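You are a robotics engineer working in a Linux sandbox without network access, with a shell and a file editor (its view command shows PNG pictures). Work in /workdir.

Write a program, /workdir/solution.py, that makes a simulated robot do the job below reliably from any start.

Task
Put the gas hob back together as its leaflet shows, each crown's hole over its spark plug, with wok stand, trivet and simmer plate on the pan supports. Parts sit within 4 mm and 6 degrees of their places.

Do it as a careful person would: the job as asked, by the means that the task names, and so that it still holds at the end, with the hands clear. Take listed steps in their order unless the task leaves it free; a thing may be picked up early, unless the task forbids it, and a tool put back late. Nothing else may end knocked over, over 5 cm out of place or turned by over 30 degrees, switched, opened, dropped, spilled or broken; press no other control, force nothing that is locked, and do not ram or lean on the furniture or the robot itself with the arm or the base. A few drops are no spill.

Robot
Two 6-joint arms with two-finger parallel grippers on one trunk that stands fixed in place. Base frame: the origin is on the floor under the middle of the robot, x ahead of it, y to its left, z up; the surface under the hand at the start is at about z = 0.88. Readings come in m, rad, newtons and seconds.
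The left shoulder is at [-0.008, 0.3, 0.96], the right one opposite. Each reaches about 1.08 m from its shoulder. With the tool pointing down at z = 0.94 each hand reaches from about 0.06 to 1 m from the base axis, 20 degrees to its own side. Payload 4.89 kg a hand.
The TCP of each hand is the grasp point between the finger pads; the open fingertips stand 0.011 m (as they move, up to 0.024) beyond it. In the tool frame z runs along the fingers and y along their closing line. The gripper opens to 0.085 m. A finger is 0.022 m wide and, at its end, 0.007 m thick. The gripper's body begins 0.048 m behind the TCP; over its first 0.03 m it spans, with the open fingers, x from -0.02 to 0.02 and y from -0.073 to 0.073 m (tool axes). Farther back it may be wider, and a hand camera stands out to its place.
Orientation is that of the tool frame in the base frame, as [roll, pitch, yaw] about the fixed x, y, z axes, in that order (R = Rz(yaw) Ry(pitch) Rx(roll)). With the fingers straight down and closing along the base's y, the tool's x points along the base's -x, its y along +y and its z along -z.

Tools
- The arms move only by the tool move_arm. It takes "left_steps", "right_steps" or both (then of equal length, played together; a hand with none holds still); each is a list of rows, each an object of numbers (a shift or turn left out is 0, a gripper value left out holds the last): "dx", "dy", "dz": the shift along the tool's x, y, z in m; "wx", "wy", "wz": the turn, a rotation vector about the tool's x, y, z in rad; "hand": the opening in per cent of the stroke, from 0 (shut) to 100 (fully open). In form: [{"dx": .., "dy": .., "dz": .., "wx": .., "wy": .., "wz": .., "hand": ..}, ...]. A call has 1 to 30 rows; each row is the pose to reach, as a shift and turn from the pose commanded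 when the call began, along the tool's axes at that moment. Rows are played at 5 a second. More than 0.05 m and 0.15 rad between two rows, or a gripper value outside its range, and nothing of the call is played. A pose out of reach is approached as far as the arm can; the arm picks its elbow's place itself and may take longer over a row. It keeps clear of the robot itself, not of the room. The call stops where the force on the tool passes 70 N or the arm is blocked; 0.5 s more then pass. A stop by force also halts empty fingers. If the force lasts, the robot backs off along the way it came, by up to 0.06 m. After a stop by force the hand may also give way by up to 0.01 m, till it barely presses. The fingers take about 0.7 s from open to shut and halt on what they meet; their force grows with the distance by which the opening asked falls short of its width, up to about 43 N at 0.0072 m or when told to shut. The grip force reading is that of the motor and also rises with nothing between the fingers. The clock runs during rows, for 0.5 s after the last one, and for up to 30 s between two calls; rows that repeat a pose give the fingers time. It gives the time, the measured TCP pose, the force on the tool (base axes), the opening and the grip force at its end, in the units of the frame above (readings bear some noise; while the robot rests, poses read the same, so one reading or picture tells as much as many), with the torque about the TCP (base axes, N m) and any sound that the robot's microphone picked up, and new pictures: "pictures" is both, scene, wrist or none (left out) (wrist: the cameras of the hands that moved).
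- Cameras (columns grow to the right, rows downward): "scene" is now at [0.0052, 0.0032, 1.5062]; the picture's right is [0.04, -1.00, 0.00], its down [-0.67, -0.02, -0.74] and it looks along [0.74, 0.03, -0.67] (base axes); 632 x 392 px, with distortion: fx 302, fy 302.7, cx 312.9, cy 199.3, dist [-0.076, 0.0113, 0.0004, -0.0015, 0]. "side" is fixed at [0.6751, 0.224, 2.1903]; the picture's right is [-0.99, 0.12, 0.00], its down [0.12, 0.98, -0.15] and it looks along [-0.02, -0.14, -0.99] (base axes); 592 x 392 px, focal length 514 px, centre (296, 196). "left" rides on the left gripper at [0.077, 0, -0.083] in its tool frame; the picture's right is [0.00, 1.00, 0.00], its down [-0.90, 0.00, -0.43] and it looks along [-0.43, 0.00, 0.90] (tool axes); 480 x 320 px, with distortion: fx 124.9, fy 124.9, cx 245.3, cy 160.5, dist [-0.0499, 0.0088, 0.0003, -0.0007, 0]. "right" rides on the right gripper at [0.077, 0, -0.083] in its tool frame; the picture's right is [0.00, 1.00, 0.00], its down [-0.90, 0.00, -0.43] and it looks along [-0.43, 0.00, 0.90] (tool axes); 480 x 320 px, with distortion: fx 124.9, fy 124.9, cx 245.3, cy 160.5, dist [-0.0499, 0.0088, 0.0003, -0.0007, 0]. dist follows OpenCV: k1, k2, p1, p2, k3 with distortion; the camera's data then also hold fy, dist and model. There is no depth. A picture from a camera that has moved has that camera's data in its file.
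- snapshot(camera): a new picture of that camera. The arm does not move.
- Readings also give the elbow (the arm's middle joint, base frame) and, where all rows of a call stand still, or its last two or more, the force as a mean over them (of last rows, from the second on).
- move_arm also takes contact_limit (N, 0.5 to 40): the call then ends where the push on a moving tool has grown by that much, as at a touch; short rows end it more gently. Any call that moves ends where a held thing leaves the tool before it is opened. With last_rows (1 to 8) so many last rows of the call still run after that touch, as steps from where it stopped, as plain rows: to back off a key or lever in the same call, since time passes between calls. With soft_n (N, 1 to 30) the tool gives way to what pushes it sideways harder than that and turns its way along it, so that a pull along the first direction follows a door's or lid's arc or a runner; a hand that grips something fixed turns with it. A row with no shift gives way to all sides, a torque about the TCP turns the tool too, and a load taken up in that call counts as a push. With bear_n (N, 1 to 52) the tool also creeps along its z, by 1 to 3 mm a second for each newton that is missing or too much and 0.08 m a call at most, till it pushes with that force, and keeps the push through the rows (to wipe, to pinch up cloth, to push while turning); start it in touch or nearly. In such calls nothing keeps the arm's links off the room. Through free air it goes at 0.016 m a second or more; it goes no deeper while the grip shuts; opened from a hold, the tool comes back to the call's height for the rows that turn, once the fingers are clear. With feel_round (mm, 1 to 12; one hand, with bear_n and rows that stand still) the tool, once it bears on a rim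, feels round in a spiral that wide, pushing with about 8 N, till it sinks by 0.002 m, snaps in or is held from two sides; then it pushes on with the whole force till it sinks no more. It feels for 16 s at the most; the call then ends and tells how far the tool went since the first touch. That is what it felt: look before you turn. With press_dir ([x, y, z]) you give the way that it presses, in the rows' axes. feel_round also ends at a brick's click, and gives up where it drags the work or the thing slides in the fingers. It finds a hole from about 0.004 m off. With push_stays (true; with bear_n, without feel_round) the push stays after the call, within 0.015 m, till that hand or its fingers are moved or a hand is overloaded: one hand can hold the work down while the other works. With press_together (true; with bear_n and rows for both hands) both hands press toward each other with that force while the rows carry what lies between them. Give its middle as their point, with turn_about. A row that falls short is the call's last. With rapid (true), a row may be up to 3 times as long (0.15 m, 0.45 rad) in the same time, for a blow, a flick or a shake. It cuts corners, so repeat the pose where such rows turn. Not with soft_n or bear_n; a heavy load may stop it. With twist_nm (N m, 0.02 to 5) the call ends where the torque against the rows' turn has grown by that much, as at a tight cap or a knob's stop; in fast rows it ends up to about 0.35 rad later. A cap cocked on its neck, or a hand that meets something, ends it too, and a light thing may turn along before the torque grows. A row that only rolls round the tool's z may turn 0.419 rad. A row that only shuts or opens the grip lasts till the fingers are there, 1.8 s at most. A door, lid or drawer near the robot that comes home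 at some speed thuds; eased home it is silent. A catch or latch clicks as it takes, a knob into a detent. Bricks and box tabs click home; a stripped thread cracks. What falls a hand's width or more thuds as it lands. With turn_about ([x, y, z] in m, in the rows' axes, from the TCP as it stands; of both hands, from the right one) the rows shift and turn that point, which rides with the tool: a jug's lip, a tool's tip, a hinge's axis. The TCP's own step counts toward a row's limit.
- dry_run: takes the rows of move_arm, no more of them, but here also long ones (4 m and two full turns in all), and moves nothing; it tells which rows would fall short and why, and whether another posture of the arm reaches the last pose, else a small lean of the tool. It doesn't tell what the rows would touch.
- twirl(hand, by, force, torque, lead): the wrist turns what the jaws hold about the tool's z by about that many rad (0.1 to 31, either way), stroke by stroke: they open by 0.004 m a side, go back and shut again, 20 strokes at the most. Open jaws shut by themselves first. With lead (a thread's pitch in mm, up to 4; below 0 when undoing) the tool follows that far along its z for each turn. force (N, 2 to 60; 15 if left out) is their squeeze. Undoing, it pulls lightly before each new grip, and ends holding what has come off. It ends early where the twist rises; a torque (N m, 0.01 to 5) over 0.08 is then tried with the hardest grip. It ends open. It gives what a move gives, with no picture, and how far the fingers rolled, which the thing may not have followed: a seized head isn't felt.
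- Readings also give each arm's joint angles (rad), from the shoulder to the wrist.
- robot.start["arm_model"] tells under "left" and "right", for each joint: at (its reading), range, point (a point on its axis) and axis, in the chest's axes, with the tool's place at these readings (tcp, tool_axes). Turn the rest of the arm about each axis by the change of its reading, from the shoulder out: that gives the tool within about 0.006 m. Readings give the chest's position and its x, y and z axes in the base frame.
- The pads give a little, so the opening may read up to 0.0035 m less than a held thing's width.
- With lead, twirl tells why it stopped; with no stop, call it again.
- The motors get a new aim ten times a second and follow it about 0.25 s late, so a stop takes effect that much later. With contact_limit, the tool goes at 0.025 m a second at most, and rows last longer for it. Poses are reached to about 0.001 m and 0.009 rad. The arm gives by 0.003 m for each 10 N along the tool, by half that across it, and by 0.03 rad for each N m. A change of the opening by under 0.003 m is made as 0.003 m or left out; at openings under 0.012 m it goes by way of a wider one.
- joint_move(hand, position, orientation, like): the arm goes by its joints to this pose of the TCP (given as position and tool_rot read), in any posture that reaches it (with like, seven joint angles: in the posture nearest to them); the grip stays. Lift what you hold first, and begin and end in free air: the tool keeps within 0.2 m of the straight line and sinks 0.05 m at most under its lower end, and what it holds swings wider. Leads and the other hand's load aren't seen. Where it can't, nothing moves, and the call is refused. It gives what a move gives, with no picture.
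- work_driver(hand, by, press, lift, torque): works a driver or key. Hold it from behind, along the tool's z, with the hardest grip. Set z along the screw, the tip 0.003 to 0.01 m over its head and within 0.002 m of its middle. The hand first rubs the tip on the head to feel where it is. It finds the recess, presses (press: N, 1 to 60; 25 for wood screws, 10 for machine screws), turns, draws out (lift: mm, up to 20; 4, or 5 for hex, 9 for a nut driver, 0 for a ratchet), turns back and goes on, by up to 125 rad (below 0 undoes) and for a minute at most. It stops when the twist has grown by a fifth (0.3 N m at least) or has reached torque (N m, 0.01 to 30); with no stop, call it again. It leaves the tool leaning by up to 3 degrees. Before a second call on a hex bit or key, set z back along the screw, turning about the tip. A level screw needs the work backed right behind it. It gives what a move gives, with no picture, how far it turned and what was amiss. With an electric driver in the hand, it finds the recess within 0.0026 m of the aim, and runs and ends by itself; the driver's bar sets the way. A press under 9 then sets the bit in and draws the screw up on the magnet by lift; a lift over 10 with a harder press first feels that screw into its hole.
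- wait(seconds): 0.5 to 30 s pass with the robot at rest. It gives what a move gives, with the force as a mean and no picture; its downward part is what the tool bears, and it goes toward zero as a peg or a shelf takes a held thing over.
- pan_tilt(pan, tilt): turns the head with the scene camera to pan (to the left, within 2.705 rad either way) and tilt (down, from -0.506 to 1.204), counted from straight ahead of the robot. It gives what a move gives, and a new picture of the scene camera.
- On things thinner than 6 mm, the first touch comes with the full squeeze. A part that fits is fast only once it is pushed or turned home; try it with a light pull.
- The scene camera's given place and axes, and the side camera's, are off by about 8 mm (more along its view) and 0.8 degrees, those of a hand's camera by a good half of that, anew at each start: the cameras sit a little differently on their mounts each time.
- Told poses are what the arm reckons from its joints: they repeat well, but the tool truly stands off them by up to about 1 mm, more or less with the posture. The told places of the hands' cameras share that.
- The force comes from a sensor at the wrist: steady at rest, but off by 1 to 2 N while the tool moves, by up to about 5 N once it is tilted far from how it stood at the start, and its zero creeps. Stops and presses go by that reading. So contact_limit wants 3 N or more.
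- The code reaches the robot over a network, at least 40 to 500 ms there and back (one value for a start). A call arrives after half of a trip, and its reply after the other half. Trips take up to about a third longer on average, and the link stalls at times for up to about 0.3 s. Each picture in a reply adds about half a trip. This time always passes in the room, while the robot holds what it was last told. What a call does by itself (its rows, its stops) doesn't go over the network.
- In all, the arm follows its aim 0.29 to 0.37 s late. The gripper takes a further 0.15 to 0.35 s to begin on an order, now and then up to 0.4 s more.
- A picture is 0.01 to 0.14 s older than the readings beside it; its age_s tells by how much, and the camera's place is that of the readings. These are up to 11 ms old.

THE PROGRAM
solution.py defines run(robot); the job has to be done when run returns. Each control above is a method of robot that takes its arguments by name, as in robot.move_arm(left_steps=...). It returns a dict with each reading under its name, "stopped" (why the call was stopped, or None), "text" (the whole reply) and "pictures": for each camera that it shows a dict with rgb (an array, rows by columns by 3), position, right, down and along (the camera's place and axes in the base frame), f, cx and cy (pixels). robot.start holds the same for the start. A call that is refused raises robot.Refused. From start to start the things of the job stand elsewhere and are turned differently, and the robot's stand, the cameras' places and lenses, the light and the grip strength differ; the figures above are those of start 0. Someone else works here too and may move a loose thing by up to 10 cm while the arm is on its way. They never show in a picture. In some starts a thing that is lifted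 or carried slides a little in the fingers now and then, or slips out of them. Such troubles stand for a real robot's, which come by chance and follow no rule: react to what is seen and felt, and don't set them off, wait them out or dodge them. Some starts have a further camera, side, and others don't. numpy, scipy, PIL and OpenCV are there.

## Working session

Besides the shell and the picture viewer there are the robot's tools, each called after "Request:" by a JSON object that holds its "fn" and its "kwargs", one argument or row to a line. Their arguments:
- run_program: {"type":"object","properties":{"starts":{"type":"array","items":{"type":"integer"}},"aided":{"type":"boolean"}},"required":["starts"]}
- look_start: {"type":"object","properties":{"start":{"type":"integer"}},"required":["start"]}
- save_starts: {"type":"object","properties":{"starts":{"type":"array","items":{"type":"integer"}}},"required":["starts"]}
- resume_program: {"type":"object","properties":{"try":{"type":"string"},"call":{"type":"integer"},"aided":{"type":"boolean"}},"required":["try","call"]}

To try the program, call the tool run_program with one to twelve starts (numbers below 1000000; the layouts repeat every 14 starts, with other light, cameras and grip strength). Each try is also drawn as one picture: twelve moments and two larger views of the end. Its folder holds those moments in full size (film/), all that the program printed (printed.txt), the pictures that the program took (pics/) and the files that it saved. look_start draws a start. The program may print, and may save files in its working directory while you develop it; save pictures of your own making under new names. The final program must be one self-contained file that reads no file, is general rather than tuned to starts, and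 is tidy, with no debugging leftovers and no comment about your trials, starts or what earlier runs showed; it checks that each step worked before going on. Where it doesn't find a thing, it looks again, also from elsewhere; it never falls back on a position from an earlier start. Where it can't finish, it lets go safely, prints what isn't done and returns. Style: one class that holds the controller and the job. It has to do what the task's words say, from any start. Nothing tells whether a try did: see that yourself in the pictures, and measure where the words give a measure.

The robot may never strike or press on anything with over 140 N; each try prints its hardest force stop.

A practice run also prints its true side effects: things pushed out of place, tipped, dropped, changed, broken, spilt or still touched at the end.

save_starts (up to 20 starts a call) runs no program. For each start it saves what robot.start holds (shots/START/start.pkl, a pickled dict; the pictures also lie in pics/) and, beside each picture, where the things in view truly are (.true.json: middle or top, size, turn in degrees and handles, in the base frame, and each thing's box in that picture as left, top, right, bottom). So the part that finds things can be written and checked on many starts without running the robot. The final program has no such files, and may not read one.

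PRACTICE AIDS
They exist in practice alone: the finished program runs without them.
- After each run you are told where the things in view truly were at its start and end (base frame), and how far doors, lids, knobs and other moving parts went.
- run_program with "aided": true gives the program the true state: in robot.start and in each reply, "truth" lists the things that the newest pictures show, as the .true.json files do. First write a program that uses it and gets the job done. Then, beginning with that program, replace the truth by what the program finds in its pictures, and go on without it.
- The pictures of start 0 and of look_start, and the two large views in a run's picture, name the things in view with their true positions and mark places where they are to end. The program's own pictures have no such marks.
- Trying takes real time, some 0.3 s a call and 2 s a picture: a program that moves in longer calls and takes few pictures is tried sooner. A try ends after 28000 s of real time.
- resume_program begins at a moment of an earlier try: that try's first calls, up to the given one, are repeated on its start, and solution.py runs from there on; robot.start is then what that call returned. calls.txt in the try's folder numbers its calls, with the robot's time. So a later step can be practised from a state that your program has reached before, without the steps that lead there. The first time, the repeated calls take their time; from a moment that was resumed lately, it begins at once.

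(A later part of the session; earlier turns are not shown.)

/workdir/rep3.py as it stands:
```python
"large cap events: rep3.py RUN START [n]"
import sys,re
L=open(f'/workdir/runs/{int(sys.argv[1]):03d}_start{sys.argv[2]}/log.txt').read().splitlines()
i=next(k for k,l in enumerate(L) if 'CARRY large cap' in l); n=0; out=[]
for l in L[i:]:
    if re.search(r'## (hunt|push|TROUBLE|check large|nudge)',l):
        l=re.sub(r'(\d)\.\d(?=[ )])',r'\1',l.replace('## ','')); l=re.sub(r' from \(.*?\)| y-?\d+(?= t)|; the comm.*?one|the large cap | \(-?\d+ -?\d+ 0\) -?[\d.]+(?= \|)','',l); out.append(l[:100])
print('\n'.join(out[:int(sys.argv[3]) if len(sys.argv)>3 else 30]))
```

```bash
cd /workdir && ls && wc -l hob.py src/*.py && cat capjob.py && for s in 211 212 214; do echo "== $s"; python rep3.py 54 $s 40; done
```

```text
__pycache__
build.py
cal.py
cand.py
capjob.py
dev.py
devjob.py
devrun.py
dropjob.py
ds.py
e1.py
e10.py
e2.py
e3.py
e4.py
e5.py
e6.py
e7.py
e8.py
e9.py
ed.py
fallback_052.py
final.py
hc
hob.py
hob_old.py
hunts_acc.pkl
judge.py
lay.py
leaf_fit.pkl
leaf_top.npy
lib.py
m0right.npy
mock.py
mont.py
pics
rep.py
rep2.py
rep3.py
runs
shots
slides.py
solution.py
src
src_ctx10
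src_ctx11
src_ctx5
src_ctx6
src_ctx7
src_ctx8
src_ctx9
start0
sv
t1.py
t10.py
t11.py
t12.py
t13.py
t14.py
t15.py
t16.py
t2.py
t3.py
t4.py
t40.py
t41.py
t42.py
t43.py
t44.py
t45.py
t46.py
t47.py
t48.py
t49.py
t5.py
t50.py
t51.py
t52.py
t53.py
t54.py
t55.py
t56.py
t57.py
t58.py
t6.py
t60.py
t61.py
t62.py
t63.py
t64.py
t7.py
t70.py
t71.py
t72.py
t73.py
t74.py
t75.py
t76.py
t77.py
t78.py
t79.py
t8.py
t80.py
t81.py
t82.py
t83.py
t84.py
t85.pkl
t85.py
t86.py
t9.py
tab.py
v
wedgejob.py
  1719 hob.py
   101 src/a_head.py
   146 src/a_parts.py
   179 src/b_motion.py
   186 src/c_camera.py
   247 src/d_room.py
   161 src/e_find.py
   302 src/f_carry.py
   142 src/g_cap.py
   151 src/h_supports.py
   104 src/i_job.py
  3438 total
"harness: whole job, the large cap is let go once on purpose to practise its recovery"
from dropjob import *
class C(X):
    cap=1900
    def __init__(s,robot):
        super().__init__(robot); s.cheat=False; s.spots=[[.49,.46,.43,.40,.37][s.num%5]+s.rng.uniform(-.015,.015)]
    def upend(s,hand,part):
        if s.spots and not s.drop: s.drop=s.spots.pop()
        return super().upend(hand,part)
    def nudge(s,hand,part): s.drop=None; return super().nudge(hand,part)
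    def play(s,hand,poses,width=None,pressing=False,**o):
        if s.drop and s.held and 'lay' in s.where():
            P=s.held; d=[apart(p+R@[0,0,.052],P.goal) for p,R in poses]
            if min(d)<s.drop:
                k=int(np.argmax(np.array(d)<s.drop)); s.drop=None; s.robot.cut=(k,.007)
                o.pop('pictures',0); D.play(s,hand,poses[:k+3],width,pressing,**o); D.play(s,hand,[s.pose(hand)]*4,0)
                if s.width(hand)<.002: raise RuntimeError('TEST drop')
                s.spots=[]; raise RuntimeError('TEST still held')
        return D.play(s,hand,poses,width,pressing,**o)
def run(robot): go(robot,lambda J:J.run(),C)
== 211
577 push right -4.22 0.05 (7 439 22) (7 338 0) | (6 377 2) t0
626 TROUBLE TEST still held | (28 236 44) t47
635 TROUBLE stopped in row 29 (right hand): the force on the tool passed its limit at 72 N (the read
665 nudge 0.83 | (41 -160 20) t14
675 nudge 7.55 | (44 -160 19) t13
684 nudge 0.15 | (40 -160 20) t13
694 nudge 0.19 | (40 -160 20) t13
704 nudge 4.37 | (46 -160 19) t13
714 nudge 6.25 | (42 -160 19) t12
723 nudge 7.45 | (37 -160 18) t11
732 nudge 10.58 | (33 -161 17) t11
738 check large crown 1.26 0.33 | (32 -160 17) t10
738 TROUBLE does not sit right | (32 -160 17) t10
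750 hunt 0.33 (186 -216 29) (2 13 0) 0.00 | (32 -160 17) t10
783 hunt 0.57 (31 -159 15) (-1 -10 0) 0.00 | (32 -160 17) t10
783 TROUBLE no arm can get to the edge of the glass | (32 -160 17) t10
797 hunt 0.46 (32 -159 14) (-1 -9 0) 0.00 | (32 -160 17) t10
797 TROUBLE no arm can get to the edge of the glass | (32 -160 17) t10
811 hunt 0.40 (32 -159 14) (-2 -8 0) 0.00 | (32 -160 17) t10
839 hunt 0.32 (84 -236 17) (-1 20 0) 0.00 | (32 -160 17) t10
850 hunt 0.33 (194 -202 33) (-6 19 0) 0.00 | (32 -160 17) t10
860 hunt 0.22 (-38 -29 -2) (-15 -1 0) 0.00 | (32 -160 17) t10
871 hunt 0.30 (-69 -169 27) (23 5 0) 0.00 | (32 -160 17) t10
871 TROUBLE no arm can get to the edge of the glass | (32 -160 17) t10
887 hunt 0.13 (-36 -157 32) (-8 7 0) 0.00 | (32 -160 17) t10
918 hunt 0.37 (186 -221 26) (-5 -8 0) 0.00 | (32 -160 17) t10
928 hunt 0.21 (17 -34 8) (-5 -19 0) 0.00 | (32 -160 17) t10
941 hunt 0.24 (-80 -158 20) (-5 -13 0) 0.00 | (32 -160 17) t10
946 hunt 0.33 (-65 -238 7) (1 -7 0) 0.00 | (32 -160 17) t10
946 TROUBLE no arm can get to the edge of the glass | (32 -160 17) t10
959 hunt 0.37 (193 -240 19) (20 9 0) 0.00 | (32 -160 17) t10
990 hunt 0.29 (192 -201 31) (14 14 0) 0.00 | (32 -160 17) t10
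1002 hunt 0.27 (184 -117 12) (-24 9 0) 0.00 | (32 -160 17) t10
1016 hunt 0.36 (164 -240 22) (19 -9 0) 0.00 | (32 -160 17) t10
1016 TROUBLE no arm can get to the edge of the glass | (32 -160 17) t10
1028 hunt 0.32 (155 -232 24) (-6 -0 0) 0.00 | (32 -160 17) t10
1044 TROUBLE the right arm fell short | (32 -160 17) t10
1053 hunt 0.30 (168 -233 18) (-5 21 0) 0.00 | (32 -160 17) t10
1089 hunt 0.29 (172 -236 17) (12 -16 0) 0.00 | (32 -160 17) t10
1100 hunt 0.33 (184 -100 21) (-17 13 0) 0.00 | (32 -160 17) t10
== 212
660 push left -3.62 0.05 (59 410 22) (-50 338 0) | (7 377 2) t0
719 TROUBLE TEST drop | (62 243 8) t180
732 hunt 0.21 (-78 172 43) (-16 -5 0) 0.00 | (62 243 8) t180
760 hunt 0.51 (63 242 4) (2 -1 0) 0.00 | (62 243 8) t180
760 push right 50.36 0.05 (110 202 27) (-50 338 0) | (62 243 8) t180
776 TROUBLE something is in the way of the fingers | (62 243 8) t180
789 hunt 0.54 (62 242 4) (1 -2 0) 0.00 | (62 243 8) t180
789 push right 77.04 0.05 (109 202 27) (-50 338 0) | (62 243 8) t180
797 TROUBLE something is in the way of the fingers | (62 243 8) t180
809 hunt 0.46 (62 242 7) (-0 0 0) 0.00 | (62 243 8) t180
809 push right 34.10 0.03 (113 198 34) (28 271 7) | (62 243 8) t180
817 TROUBLE something is in the way of the fingers | (62 243 8) t180
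829 hunt 0.28 (128 169 31) (-6 8 0) 0.00 | (62 243 8) t180
854 hunt 0.24 (-71 164 42) (-3 -17 0) 0.00 | (62 243 8) t180
861 hunt 0.38 (125 144 27) (15 -12 0) 0.00 | (62 243 8) t180
881 hunt 0.32 (172 247 18) (-6 2 0) 0.00 | (62 243 8) t180
892 hunt 0.25 (19 240 13) (-16 -11 0) 0.00 | (62 243 8) t180
892 TROUBLE no arm can get to the edge of the glass | (62 243 8) t180
909 hunt 0.27 (184 177 19) (-16 15 0) 0.00 | (62 243 8) t180
940 hunt 0.28 (183 65 17) (2 -7 0) 0.00 | (62 243 8) t180
948 hunt 0.30 (178 237 14) (-11 -5 0) 0.00 | (62 243 8) t180
957 hunt 0.45 (62 242 7) (-1 0 0) 0.00 | (62 243 8) t180
957 push right 62.95 0.05 (109 202 31) (28 271 7) | (62 243 8) t180
974 TROUBLE something is in the way of the fingers | (62 243 8) t180
986 hunt 0.27 (119 238 10) (-9 -12 0) 0.00 | (62 243 8) t180
1015 hunt 0.36 (177 239 10) (-11 -3 0) 0.00 | (62 243 8) t180
1028 hunt 0.18 (53 265 13) (-8 -16 0) 0.00 | (62 243 8) t180
1040 hunt 0.18 (-65 197 39) (7 13 0) 0.00 | (62 243 8) t180
1052 hunt 0.28 (18 89 14) (-5 18 0) 0.00 | (62 243 8) t180
1052 TROUBLE no arm can get to the edge of the glass | (62 243 8) t180
1060 hunt 0.36 (189 197 19) (-0 -5 0) 0.00 | (62 243 8) t180
1086 hunt 0.33 (158 248 23) (-2 -17 0) 0.00 | (62 243 8) t180
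1098 hunt 0.30 (169 183 29) (-11 2 0) 0.00 | (62 243 8) t180
1112 hunt 0.23 (198 92 22) (-9 18 0) 0.00 | (62 243 8) t180
1112 TROUBLE no arm can get to the edge of the glass | (62 243 8) t180
1122 hunt 0.29 (135 169 42) (-1 -15 0) 0.00 | (62 243 8) t180
1150 hunt 0.23 (158 240 17) (-19 -2 0) 0.00 | (62 243 8) t180
1159 hunt 0.34 (124 163 33) (4 -4 0) 0.00 | (62 243 8) t180
1170 hunt 0.31 (196 78 26) (-11 17 0) 0.00 | (62 243 8) t180
1178 hunt -0.63 (219 183 69) (0 -28 0) 0.00 | (62 243 8) t180
== 214
606 push left -2.19 0.05 (27 435 22) (-5 338 0) | (7 377 2) t0
670 TROUBLE TEST still held | (40 147 57) t67
678 TROUBLE is not in the fingers | (122 -128 58) t78
694 hunt 0.26 (35 -16 6) (28 9 0) 0.00 | (126 -196 31) t178
722 hunt 0.33 (117 144 26) (5 -26 0) 0.00 | (126 -196 31) t178
734 hunt 0.32 (69 -70 14) (16 9 0) 0.00 | (126 -196 31) t178
745 hunt 0.31 (183 -120 19) (-19 1 0) 0.00 | (126 -196 31) t178
751 hunt 0.37 (186 64 2) (12 -1 0) 0.00 | (126 -196 31) t178
751 TROUBLE no arm can get to the edge of the glass | (126 -196 31) t178
764 hunt 0.38 (136 129 31) (3 0 0) 0.00 | (126 -196 31) t178
795 hunt 0.37 (134 148 27) (-10 15 0) 0.00 | (126 -196 31) t178
807 hunt 0.30 (188 -78 25) (-13 26 0) 0.00 | (126 -196 31) t178
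818 hunt -0.27 (215 115 65) (-21 -12 0) 0.00 | (126 -196 31) t178
825 hunt 0.42 (132 160 34) (-0 -12 0) 0.00 | (126 -196 31) t178
825 TROUBLE no arm can get to the edge of the glass | (126 -196 31) t178
840 hunt 0.37 (175 222 24) (6 1 0) 0.00 | (126 -196 31) t178
868 hunt 0.33 (123 135 27) (-0 -9 0) 0.00 | (126 -196 31) t178
879 hunt 0.30 (137 132 30) (-9 9 0) 0.00 | (126 -196 31) t178
889 hunt 0.39 (184 240 15) (-17 11 0) 0.00 | (126 -196 31) t178
898 hunt 0.35 (69 239 11) (-13 -15 0) 0.00 | (126 -196 31) t178
898 TROUBLE no arm can get to the edge of the glass | (126 -196 31) t178
916 TROUBLE the right arm fell short | (126 -196 31) t178
927 hunt 0.32 (194 200 13) (-7 1 0) 0.00 | (126 -196 31) t178
951 hunt 0.17 (209 159 67) (20 2 0) 0.00 | (126 -196 31) t178
958 hunt 0.20 (182 267 8) (-1 6 0) 0.00 | (126 -196 31) t178
968 hunt 0.30 (78 239 4) (-4 4 0) 0.00 | (126 -196 31) t178
978 hunt 0.29 (128 137 32) (-24 -4 0) 0.00 | (126 -196 31) t178
978 TROUBLE no arm can get to the edge of the glass | (126 -196 31) t178
996 TROUBLE the right arm fell short | (126 -196 31) t178
1023 hunt 0.30 (126 239 12) (-18 -1 0) 0.00 | (126 -196 31) t178
1034 hunt 0.28 (159 232 8) (19 8 0) 0.00 | (126 -196 31) t178
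1040 hunt 0.37 (192 38 26) (-16 0 0) 0.00 | (126 -196 31) t178
1051 hunt -1.12 (221 146 70) (24 -9 0) 0.00 | (126 -196 31) t178
1051 TROUBLE no arm can get to the edge of the glass | (126 -196 31) t178
1058 hunt 0.33 (196 17 24) (5 12 0) 0.00 | (126 -196 31) t178
1087 hunt 0.34 (123 142 33) (-2 -17 0) 0.00 | (126 -196 31) t178
1100 hunt 0.28 (193 8 18) (-20 -0 0) 0.00 | (126 -196 31) t178
1109 hunt -0.04 (214 43 71) (1 23 0) 0.00 | (126 -196 31) t178
1117 hunt 0.29 (182 111 28) (-5 -15 0) 0.00 | (126 -196 31) t178
1117 push right 30.47 0.05 (157 90 31) (99 179 33) | (126 -196 31) t178
```

```bash
cd /workdir && cat src/a_head.py src/a_parts.py src/b_motion.py
```

```text
"""Puts the gas hob back together: crowns, caps, pan supports, then the accessories.

Places are given in the hob's frame: the origin is on the counter under the middle of the
glass, x points to the back, y to the left and z up. Lengths are in m, angles in rad.
"""
from contextlib import suppress
from itertools import islice, product
from types import SimpleNamespace as Record

import cv2
import numpy as np
from scipy.interpolate import interp1d
from scipy.ndimage import distance_transform_edt, gaussian_filter1d, map_coordinates, maximum_filter
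from scipy.optimize import least_squares
from scipy.signal import fftconvolve
from scipy.sparse import diags
from scipy.sparse.csgraph import dijkstra
from scipy.spatial.transform import Rotation, Slerp

DEG = np.pi / 180
UP = np.array([0., 0., 1.])
HANDS = ('right', 'left')

# The robot.
COUNTER = .88
STROKE = .085
CAMERA_AT = np.array([.077, 0, -.083])
CAMERA_AXES = Rotation.from_matrix([[0, -.9027, -.4303], [1, 0, 0], [0, -.4303, .9027]]).as_matrix()
NECK = np.array([0, 0, 1.36])
PARK = {'right': (.35, -.6, 1.12), 'left': (.35, .62, 1.3)}

# The hob.
GLASS = np.array([.232, .288, .005])
CALIBRATION = ((.03, -.02, .17, -150, 0), (.08, .0, .26, -90, 0), (.0, -.06, .17, -45, 15),
               (.0, -.04, .17, 0, 0), (.15, -.15, .3, 0, -20), (.03, -.08, .24, 45, 15),
               (.07, -.04, .17, 90, 0), (.1, -.03, .22, 135, -10))
SURVEY = ((-.13, .42), (-.33, .42), (-.33, .65), (-.1, .68), (.13, .62), (.15, .42))
MAP_LOW, MAP_HIGH, MAP_PITCH = np.array([-.7, -.45]), np.array([.65, 1.1]), .003
TALL = .3
# The wall behind the counter, and how far the utensils that hang on it may stand out.
WALL, HANGING = .34, .07


def rot(vector):
    return cv2.Rodrigues(np.array(vector, float))[0]


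def rotvec(matrix):
    return Rotation.from_matrix(matrix).as_rotvec()


def spin(angle):
    return rot([0, 0, angle])


def toward(angle):
    """Level unit vectors at the given angles."""
    return np.stack([np.cos(angle), np.sin(angle), np.zeros_like(angle)], -1)


def wrap(angle, period=2 * np.pi):
    return (angle + period / 2) % period - period / 2


def at(point, z):
    return np.array([point[0], point[1], z])


def apart(a, b):
    """The level distance between two points."""
    return np.linalg.norm((np.asarray(a) - b)[..., :2], axis=-1)


def grounded(point):
    """The point of the glass or the counter that lies under a point."""
    return at(point, GLASS[2] * (abs(point[:2]) < GLASS[:2]).all())


def down(heading, lean=0.):
    """Tool axes with the fingers down, leaning toward the heading that the camera faces."""
    return spin(heading) @ rot([0, -lean, 0]) @ np.diag([-1., 1., -1.])


def rolled(angle):
    """Tool axes with the camera at the back and the fingers swung from straight down to the right."""
    return rot([-angle, 0, 0]) @ down(0)


def tip_length(width):
    """How far the fingertips stand beyond the TCP at this opening."""
    return np.sqrt(.0571 ** 2 - (width / 2 - .005) ** 2) - .0325


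def hand_boxes(width):
    """Low and high corners of the hand's left half in tool axes: pad, link, knuckle, body."""
    half, tip = width / 2, tip_length(width)
    return np.array([[(-.011, half, tip - .038), (.011, half + .007, tip)],
                     [(-.014, half - .002, tip - .062), (.014, half + .024, tip - .036)],
                     [(-.02, .7 * half, -.1), (.02, .058 + .35 * half, tip - .06)],
                     [(-.035, 0, -.24), (.035, .04, -.062)]])


def shape(radius, height, outline, tones, rings, bars=(), fold=0, sure=.2, handle=0):
    """How a part looks from above, from sizes in mm and angles in degrees.

    outline: the height and the radii of the circles by which it is spotted from afar.
    tones: bands as (inner radius, outer radius, darkest, lightest), the counter's tone being 1.
    rings: round edges as (radius, height, sign); the sign is 1 where it gets lighter outward.
    bars: radial marks that tell its turn, as (angle, from, to, height, half width, sign).
    fold: in how many turns it is the same, 0 if it is round. sure: the least match that counts.
    handle: how far out the middle of its handle lies, if it has one.
    """
    edges = []
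    for r, z, sign in rings:
        edges += [(u * r + z * UP, u, sign, False)
                  for u in toward(np.linspace(0, 2 * np.pi, int(12 + 1.2 * r), endpoint=False))]
    for angle, inner, outer, z, half, sign in bars:
        u, across = toward(np.array([angle, angle + 90]) * DEG)
        edges += [(u * r + z * UP + side * half * across, side * across, -sign, True)
                  for r in np.linspace(inner, outer, 10) for side in (1, -1)]
    points, outward, signs, marks = map(np.array, zip(*edges))
    return dict(radius=radius / 1e3, height=height / 1e3, outline=np.array(outline) / 1e3, tones=tones,
                pairs=np.stack([points - .9 * outward, points + .9 * outward]) / 1e3, signs=signs,
                marks=marks, fold=fold, sure=sure, handle=handle / 1e3)


def cap_shape(radius, z=1.5, sign=1):
    return shape(radius, 5, (z + .5, radius - .7), [(0, radius - 4, 0, .2)], [(radius - .25, z, sign)], sure=.38)


def crown_marks(angle, inner, outer, z, half, rib_inner, rib_half):
    """The boxed hole for the spark plug, and the two ribs at a third of a turn from it."""
    return [(angle, inner, outer, z, .8, 1), (-angle, inner, outer, z, .8, 1), (0, outer - 7, outer, z, half, -1),
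            (120, rib_inner, rib_inner + 6.5, z, rib_half, 1), (-120, rib_inner, rib_inner + 6.5, z, rib_half, 1)]


DIAGONALS = (45, 135, 225, 315)
SHAPES = {
    'wok ring': shape(65, 6, (2, 64, 33.3), [(0, 28, .75, 2), (38, 60, 0, .2)],
                      [(64.7, 1.5, 1), (32.8, 3, -1)], sure=.33),
    'large cap': cap_shape(49.5),
    'medium cap': cap_shape(37),
    'small cap': cap_shape(26.5),
    'wok cap': cap_shape(23.2),
    'small crown': shape(23.5, 20, (14, 23.2), [(0, 4, 0, .36), (7, 19, .3, .6)],
                         [(4.5, 17.5, 1), (14, 16, -1), (18, 19.5, 1), (23.5, 16, 0)],
                         crown_marks(15, 11, 21, 19, 3.5, 13, 1.4), 1),
    'medium crown': shape(32.5, 18, (14, 32), [(0, 4, 0, .36), (8, 28, .3, .6)],
                          [(5.5, 15.5, 1), (24.5, 15, -1), (27, 17.5, 1), (32, 14.5, 0)],
                          crown_marks(12, 17, 30, 17.2, 4.5, 22, 1.6), 1),
    'large crown': shape(44.5, 17.4, (14, 44), [(0, 4, 0, .36), (10, 40, .3, .6)],
                         [(7.5, 16, 1), (36.5, 13, -1), (39, 17.5, 1), (44.5, 13.5, 0)],
                         crown_marks(8, 28, 42, 17.2, 4.2, 34, 1.8), 1),
    'wok crown': shape(62, 22, (14, 61.5), [(0, 57, .35, .65)],
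                       [(4.5, 17, 1), (16.5, 22, 1), (40.5, 20, 1), (56.5, 22, 1), (61.5, 18.5, 0)],
                       [(a, 28, 38, 16, 9.3, -1) for a in (80, 200, 320)], 3),
    'trivet': shape(50.5, 16, (14, 50), [(0, 12, .6, 2), (44, 49, 0, .45)], [(50, 14, 0)],
                    [(a, 14, 40, 15, 2.6, 0) for a in DIAGONALS], 4, .28),
    'simmer plate': shape(70, 12, (11, 69.3), [(0, 55, .7, 1.05), (55, 66, .7, 1.05)],
                          [(r + side, 12, side) for r in (20, 35, 50) for side in (-1, 1)] + [(69.3, 11, 0)],
                          [(0, 62, 112, 19, 8.3, 0)], 1, .09, 87),
    'wok stand': shape(76.5, 42, (22, 68.5, 76.7), [(0, 40, .7, 2), (60, 68, .45, .9), (82, 90, .7, 2)],
                       [(68.5, 23.5, 1), (76.7, 22, 0)],
                       [(a, *prong, 2.5, 0) for a in DIAGONALS for prong in ((70, 78, 40), (60, 68, 29))], 4, .17),
}
SEATED_SHAPES = {'wok ring': shape(65, 6, (), (), [(35, 3, -1)], sure=.1),
                 'wok cap': shape(23.2, 5, (), (), [(23, 1.5, 1)], sure=.16)}
# For parts that may lie anywhere: against the black glass, black ones may show lighter as well as darker.
DIM_SHAPES = {'wok ring': shape(65, 6, (4, 64.5, 34.5), [(38, 60, 0, .2)], [(64.7, 3.5, 0), (34.5, 4.5, 0)]),
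              'simmer plate': {**SHAPES['simmer plate'], 'tones': [(0, 55, .3, 2)]},
              **{name: cap_shape(1e3 * SHAPES[name]['radius'], 3.5, 0) for name in SHAPES if 'cap' in name}}


def hold(width, opening, tip, squeeze=0, release=None, radius=0, bearings=range(0, 360, 10),
         leans=(0, 8, -8, 15, -15, 22, -22), inset=4, wedge=0):
    """How a part is gripped, from sizes in mm and angles in degrees.

    The fingers close along a radius, on the point at that radius and one of the bearings, with
    their low corner at the height tip and that point inset from the corner. A part too wide for
    them is wedged between the open fingers by pushing that much deeper, and squeezed out again.
    """
    corners = []
    for bearing, side, lean in product(bearings, (90, -90) if radius else (90,), leans):
        R = down((bearing + side) * DEG, lean * DEG)
        corner = np.array([11 * np.sign(lean), 0, 1e3 * tip_length(width / 1e3)])
        middle = corner - [inset * np.sign(lean), 0, 0]
        corners.append((3e-5 * abs(lean), at(radius * toward(bearing * DEG) - R @ middle, tip - R[2] @ corner) / 1e3, R))
    return Record(width=width / 1e3, opening=opening / 1e3, squeeze=squeeze / 1e3, tip=tip / 1e3,
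                  release=(release or opening) / 1e3, wedge=wedge / 1e3, poses=corners)


def duty(burner, seat, hold, angle=0, slack=2, after=None, covers=None):
    """Where a part belongs: over which point, at what height (mm) and turn (degrees).

    slack: how much higher it may come to rest. after: what has to be in place first. covers: its crown.
    """
    return dict(goal=at(burner, seat / 1e3), goal_angle=angle * DEG, hold=hold, slack=slack / 1e3,
                after=after, covers=covers)


WOK, MEDIUM, LARGE, SMALL = np.array([(-.0751, .1633), (.1258, .1505), (.1236, -.162), (-.077, -.1625)])
# What stands on the glass, as middle, radius and top: dishes, cups, thermocouples, spark plugs and knobs.
FIXTURES = [(WOK, .085, .013), (MEDIUM, .056, .009), (LARGE, .066, .009), (SMALL, .056, .009),
            (WOK, .048, .016), (MEDIUM, .02, .016), (LARGE, .024, .016), (SMALL, .016, .016),
            (MEDIUM + (.025, -.028), .006, .026), (LARGE + (.034, -.033), .006, .026),
            (SMALL + (.021, -.018), .006, .026), (WOK + (-.012, .029), .004, .026),
            (MEDIUM + (.023, -.012), .004, .026), (LARGE + (.035, -.013), .004, .026),
            (SMALL + (.017, -.005), .004, .026)] + [((-.2, -.06 * k), .02, .025) for k in range(4)]
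SIDES = [side + shift for side in (0, 90, 180, 270) for shift in (-8, 0, 8)]
CROWNS = {
    'small crown': duty(SMALL, 7, hold(47.7, 57, 9), -15.6),
    'medium crown': duty(MEDIUM, 11, hold(64.8, 74, 8), -28),
    'large crown': duty(LARGE, 11, hold(85, 85, 14, release=78, leans=(10, -10, 16, -16), inset=13, wedge=23), -21),
    'wok crown': duty(WOK, 13, hold(40, 52, 16, leans=(0, 8, -8)), -87),
}
CAPS = {
    'small cap': duty(SMALL, 26, hold(53.1, 60, .5, 49), slack=1.2, covers='small crown'),
    'medium cap': duty(MEDIUM, 28, hold(74.1, 81, .5, 70), slack=1.2, covers='medium crown'),
    'wok ring': duty(WOK, 33, hold(32.4, 42, .5, 24, 38, radius=49.5, leans=(0,)), slack=1.2,
                     covers='wok crown'),
    'wok cap': duty(WOK, 33, hold(46.5, 53.5, .5, 42.5, 50, leans=(0,)), slack=1.2,
                    covers='wok crown', after='wok ring'),
}
LARGE_CAP = {'large cap': duty(LARGE, 28, hold(4.5, 28, 0, bearings=()), covers='large crown')}
ACCESSORIES = {
    'simmer plate': duty(LARGE, 45, hold(55, 66, 12.8, radius=87, bearings=(0,), leans=(0,)), 136),
    'trivet': duty(SMALL, 45, hold(8.7, 24, 7, radius=46, bearings=SIDES, leans=(0, 10, -10))),
    'wok stand': duty(WOK + (.0017, .0058), 46, hold(9.6, 28, 8, radius=71.5, bearings=SIDES, leans=(0, 10, -10)), -1),
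}
DUTIES = {**CROWNS, **CAPS, **LARGE_CAP, **ACCESSORIES}

# The pan supports: half their length and width between the bars' middles, and where they belong.
# handles: where the top bar is free to be gripped. crosses: where its raised fingers point. pinches: two
# bars that cross, each as a point for the fingertips and the hand's heading, the second by the centre of mass.
# probe: a free point on top of the crossbar.
FRAME = np.array([.1975, .134])
CROSSBAR = .017
LEAN = 14 * DEG
SUPPORTS = {
    'left pan support': dict(goal=np.array([.0245, .1212, 0]), goal_angle=-.5 * DEG, bears=('wok stand',),
                             handles=(0, -.015, -.03, -.045, -.07), probe=(CROSSBAR, .005, .0175),
                             crosses=(WOK + (.0017, .0058), MEDIUM + (0, .003)),
                             pinches=(((.048, .035, .039), 0), ((CROSSBAR, .005, .009), -90))),
    'right pan support': dict(goal=np.array([.024, -.1623, 0]), goal_angle=0., bears=('trivet', 'simmer plate'),
                              handles=(.024,), probe=(CROSSBAR, .075, .0175), crosses=(SMALL, LARGE),
                              pinches=(((CROSSBAR, .075, .009), -90), ((-.004, 0, .038), 0))),
}

class HobJob:
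    """The controller and the job. A step that fails raises RuntimeError and is tried again."""

    def __init__(self, robot):
        self.robot = robot
        self.reply = robot.start
        self.troubles = (RuntimeError, robot.Refused)
        chest, axes = np.array(self.reply['chest position']), np.array(self.reply['chest axes']).T
        self.arms = {}
        for hand in HANDS:
            model, used = robot.start['arm_model'][hand], [0, 1, 3, 4, 5, 6]
            self.arms[hand] = Record(
                home=np.array(model['at'])[used], limits=np.array(model['range'])[used],
                points=np.array(model['point'])[used] @ axes.T + chest,
                axes=np.array(model['axis'])[used] @ axes.T,
                tcp=axes @ model['tcp'] + chest, tool=axes @ np.array(model['tool_axes']).T,
                origin=COUNTER * UP, yaw=0., mount=np.zeros(6), calibrated=False, parked=False,
                aim=None, behind=None, beyond=[])
        self.table = self.grid(MAP_LOW, MAP_HIGH, MAP_PITCH, 0)
        self.worktop = (abs(self.table[..., 0] + .06) < .38) & (abs(self.table[..., 1] - .53) < .22)
        self.heights = np.zeros(self.worktop.shape)
        self.parts = {name: Record(name=name, place=None, angle=0., tilt=np.eye(3), done=False, astray=False,
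                                   shaken=False, stops=0, failures=0, tried=[], sightings=[],
                                   **SHAPES[name], **DUTIES[name])
                      for name in SHAPES}
        self.supports = [Record(name=name, place=None, angle=0., done=False, failures=0, **SUPPORTS[name])
                         for name in SUPPORTS]
        self.hand, self.held, self.way = 'right', None, None
        self.surveyed = []

    # ------------------------------------------------------------------ kinematics

    def to_base(self, hand, p, R):
        arm = self.arms[hand]
        return arm.origin + spin(arm.yaw) @ p, spin(arm.yaw) @ R

    def to_hob(self, hand, p, R):
        arm = self.arms[hand]
        return (np.asarray(p) - arm.origin) @ spin(arm.yaw), spin(-arm.yaw) @ R

    def base_pose(self, hand):
        return (np.array(self.reply[hand + '_position'], float),
                Rotation.from_euler('xyz', self.reply[hand + '_tool_rot']).as_matrix())

    def pose(self, hand):
        return self.to_hob(hand, *self.base_pose(hand))

    def width(self, hand):
        return self.reply[hand + '_grip_width']

    def wrench(self, hand):
        """The force and the torque on the tool."""
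        return np.array([self.reply[hand + '_ft_force'], self.reply[hand + '_ft_torque']]) @ spin(self.arms[hand].yaw)

    def joints(self, hand):
        return np.array(self.reply[hand + '_joint angles'])[[0, 1, 3, 4, 5, 6]]

    def chain(self, hand, q):
        """The tool's pose and the joints' points and axes at these angles, in the base frame."""
        arm = self.arms[hand]
        t, R, points, axes = np.zeros(3), np.eye(3), [], []
        for point, axis, turn in zip(arm.points, arm.axes, q - arm.home):
            points.append(R @ point + t)
            axes.append(R @ axis)
            step = rot(axis * turn)
            t, R = t + R @ (point - step @ point), R @ step
        return R @ arm.tcp + t, R @ arm.tool, np.array(points), np.array(axes)

    def solve(self, hand, p, R, margin=0.):
        """Joint angles for a pose in the arm's usual posture, or None if it is out of reach."""
        arm = self.arms[hand]
        p, R = self.to_base(hand, p, R)
        q = arm.home.copy()
        low, high = arm.limits.T.copy()
        low[[2, 4]], high[0] = (.15 + margin, .15), 1.13 - margin / 2
        misses = [np.inf] * 4
        for _ in range(40):
            t, tool, points, axes = self.chain(hand, q)
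            error = np.r_[p - t, .3 * np.cross(tool[:, 2], R[:, 2])]
            misses.append(np.linalg.norm(error))
            if misses[-1] > .9 * misses[-5]:
                break
            if misses[-1] < 5e-4:
                roll = np.arctan2(np.cross(tool[:, 0], R[:, 0]) @ axes[5], tool[:, 0] @ R[:, 0])
                q[5] = wrap(q[5] + roll)
                cramped = (apart(points[5], points[0]) < .23
                           or q[0] > 0 and np.linalg.norm(points[2] - NECK) < .273 + margin / 20)
                return None if cramped or abs(q[5]) > high[5] - .03 - margin / 2 else q
            swing = axes[:5] - np.outer(axes[:5] @ tool[:, 2], tool[:, 2])
            J = np.hstack([np.cross(axes[:5], t - points[:5]), .3 * swing])
            step = np.linalg.solve(J @ J.T + 1e-4 * np.eye(5), J @ error)
            q[:5] = np.clip(q[:5] + step / max(1, abs(step).max() / .5), low[:5], high[:5])
        return None

    # ------------------------------------------------------------------ motion

    def play(self, hand, poses, width=None, pressing=False, **options):
        """Runs the tool through the poses and tells why it stopped early, if it did.

        Rows count from the measured pose, or while pressing from the pose last aimed at.
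        """
        arm = self.arms[hand]
        arm.parked = False
        p0, R0 = arm.aim if pressing else self.pose(hand)
        rows = []
        for p, R in poses:
            numbers = np.r_[(p - p0) @ R0, rotvec(R0.T @ R)].tolist()
            rows.append(dict(zip(('dx', 'dy', 'dz', 'wx', 'wy', 'wz'), numbers)))
            if width is not None:
                rows[-1]['hand'] = float(np.clip(100 * width / STROKE, 0, 100))
        self.reply = self.robot.move_arm(**{hand + '_steps': rows}, **options)
        arm.aim = self.pose(hand) if self.reply['stopped'] else poses[-1]
        row = np.argmin([np.linalg.norm(p - arm.aim[0]) for p, _ in poses])
        arm.behind = poses[max(row - 2, 0) if self.reply['stopped'] else row // 2]
        return self.reply['stopped']

    def swing(self, hand, p, R0, R):
        """The tool's axes as a function of the share of a turn, the way round that the wrist allows."""
        if np.allclose(R0, R, atol=.03):
            return Slerp([0, 1], Rotation.from_matrix([R0, R]))
        q0, q1 = self.joints(hand), self.solve(hand, p, R)
        if q1 is None:
            raise RuntimeError(f'a pose is out of reach of the {hand} arm')
        if abs(q1 - q0).max() < 1:
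            return Slerp([0, 1], Rotation.from_matrix([R0, R]))
        shares = np.linspace(0, 1, 13)
        turns = [self.to_hob(hand, *self.chain(hand, q0 + s * (q1 - q0))[:2])[1] for s in shares[1:-1]]
        return Slerp(shares, Rotation.from_matrix([R0, *turns, R]))

    def follow(self, hand, points, turns, width=None, step=.04, turn=.13, pressing=False, **options):
        """Follows a finely sampled path and tells whether a touch that was asked for ended it."""
        effort = np.maximum(np.linalg.norm(np.diff(points, axis=0), axis=1) / step,
                            (turns[:-1].inv() * turns[1:]).magnitude() / turn)
        clock = np.r_[0, np.cumsum(effort + 1e-9)]
        ticks = np.linspace(0, clock[-1], int(clock[-1]) + 2)[1:]
        poses = list(zip(interp1d(clock, points, axis=0)(ticks), Slerp(clock, turns)(ticks).as_matrix()))
        poses += [poses[-1]] * (2 if 'pictures' in options else 1)
        count = 1 + (len(poses) - 1) // (9 if self.held and self.held.hold.wedge else 30)
        for k, piece in enumerate(np.array_split(np.arange(len(poses)), count)):
            settings = {key: options[key] for key in options if key != 'pictures' or k == count - 1}
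            stopped = self.play(hand, [poses[i] for i in piece], width, pressing or k > 0, **settings)
            if self.held and not self.holds(hand, self.held):
                raise RuntimeError(f'the {self.held.name} is not in the fingers')
            if stopped and 'contact_limit' in options and 'changed by' in stopped:
                return True
            if stopped:
                raise RuntimeError(stopped)
        if not pressing and np.linalg.norm(self.pose(hand)[0] - points[-1]) > .015:
            self.arms[hand].beyond.append(poses[-1])
            raise RuntimeError(f'the {hand} arm fell short')
        return False

    def move(self, hand, p, R=None, width=None, pressing=False, **options):
        """Moves in a straight line."""
        p0, R0 = self.arms[hand].aim if pressing else self.pose(hand)
        shares = np.linspace(0, 1, 25)
        turns = self.swing(hand, p, R0, R0 if R is None else R)(shares)
        return self.follow(hand, p0 + np.outer(shares, p - p0), turns, width, pressing=pressing, **options)

    def touch(self, hand, p, limit=4, step=.002):
        """Moves slowly toward p and tells whether something was met on the way."""
        return self.move(hand, p, step=step, contact_limit=limit)

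    def descend(self, hand, p, step=.004):
        """Goes down to p with care; what stops the fingers on the way is entered in the height map."""
        if all(self.touch(hand, p, step=step) and self.pose(hand)[0][2] > p[2] + .002 for _ in range(2)):
            self.note_obstacle(hand)

    def rise(self, hand, z, step=.04):
        p, R = self.pose(hand)
        if p[2] < z:
            self.move(hand, at(p, z), R, step=step)

    def grip(self, hand, width):
        """Drives the fingers to an opening and gives the opening that they reach."""
        self.play(hand, [self.arms[hand].aim] * 4, width, pressing=True)
        return self.width(hand)
```

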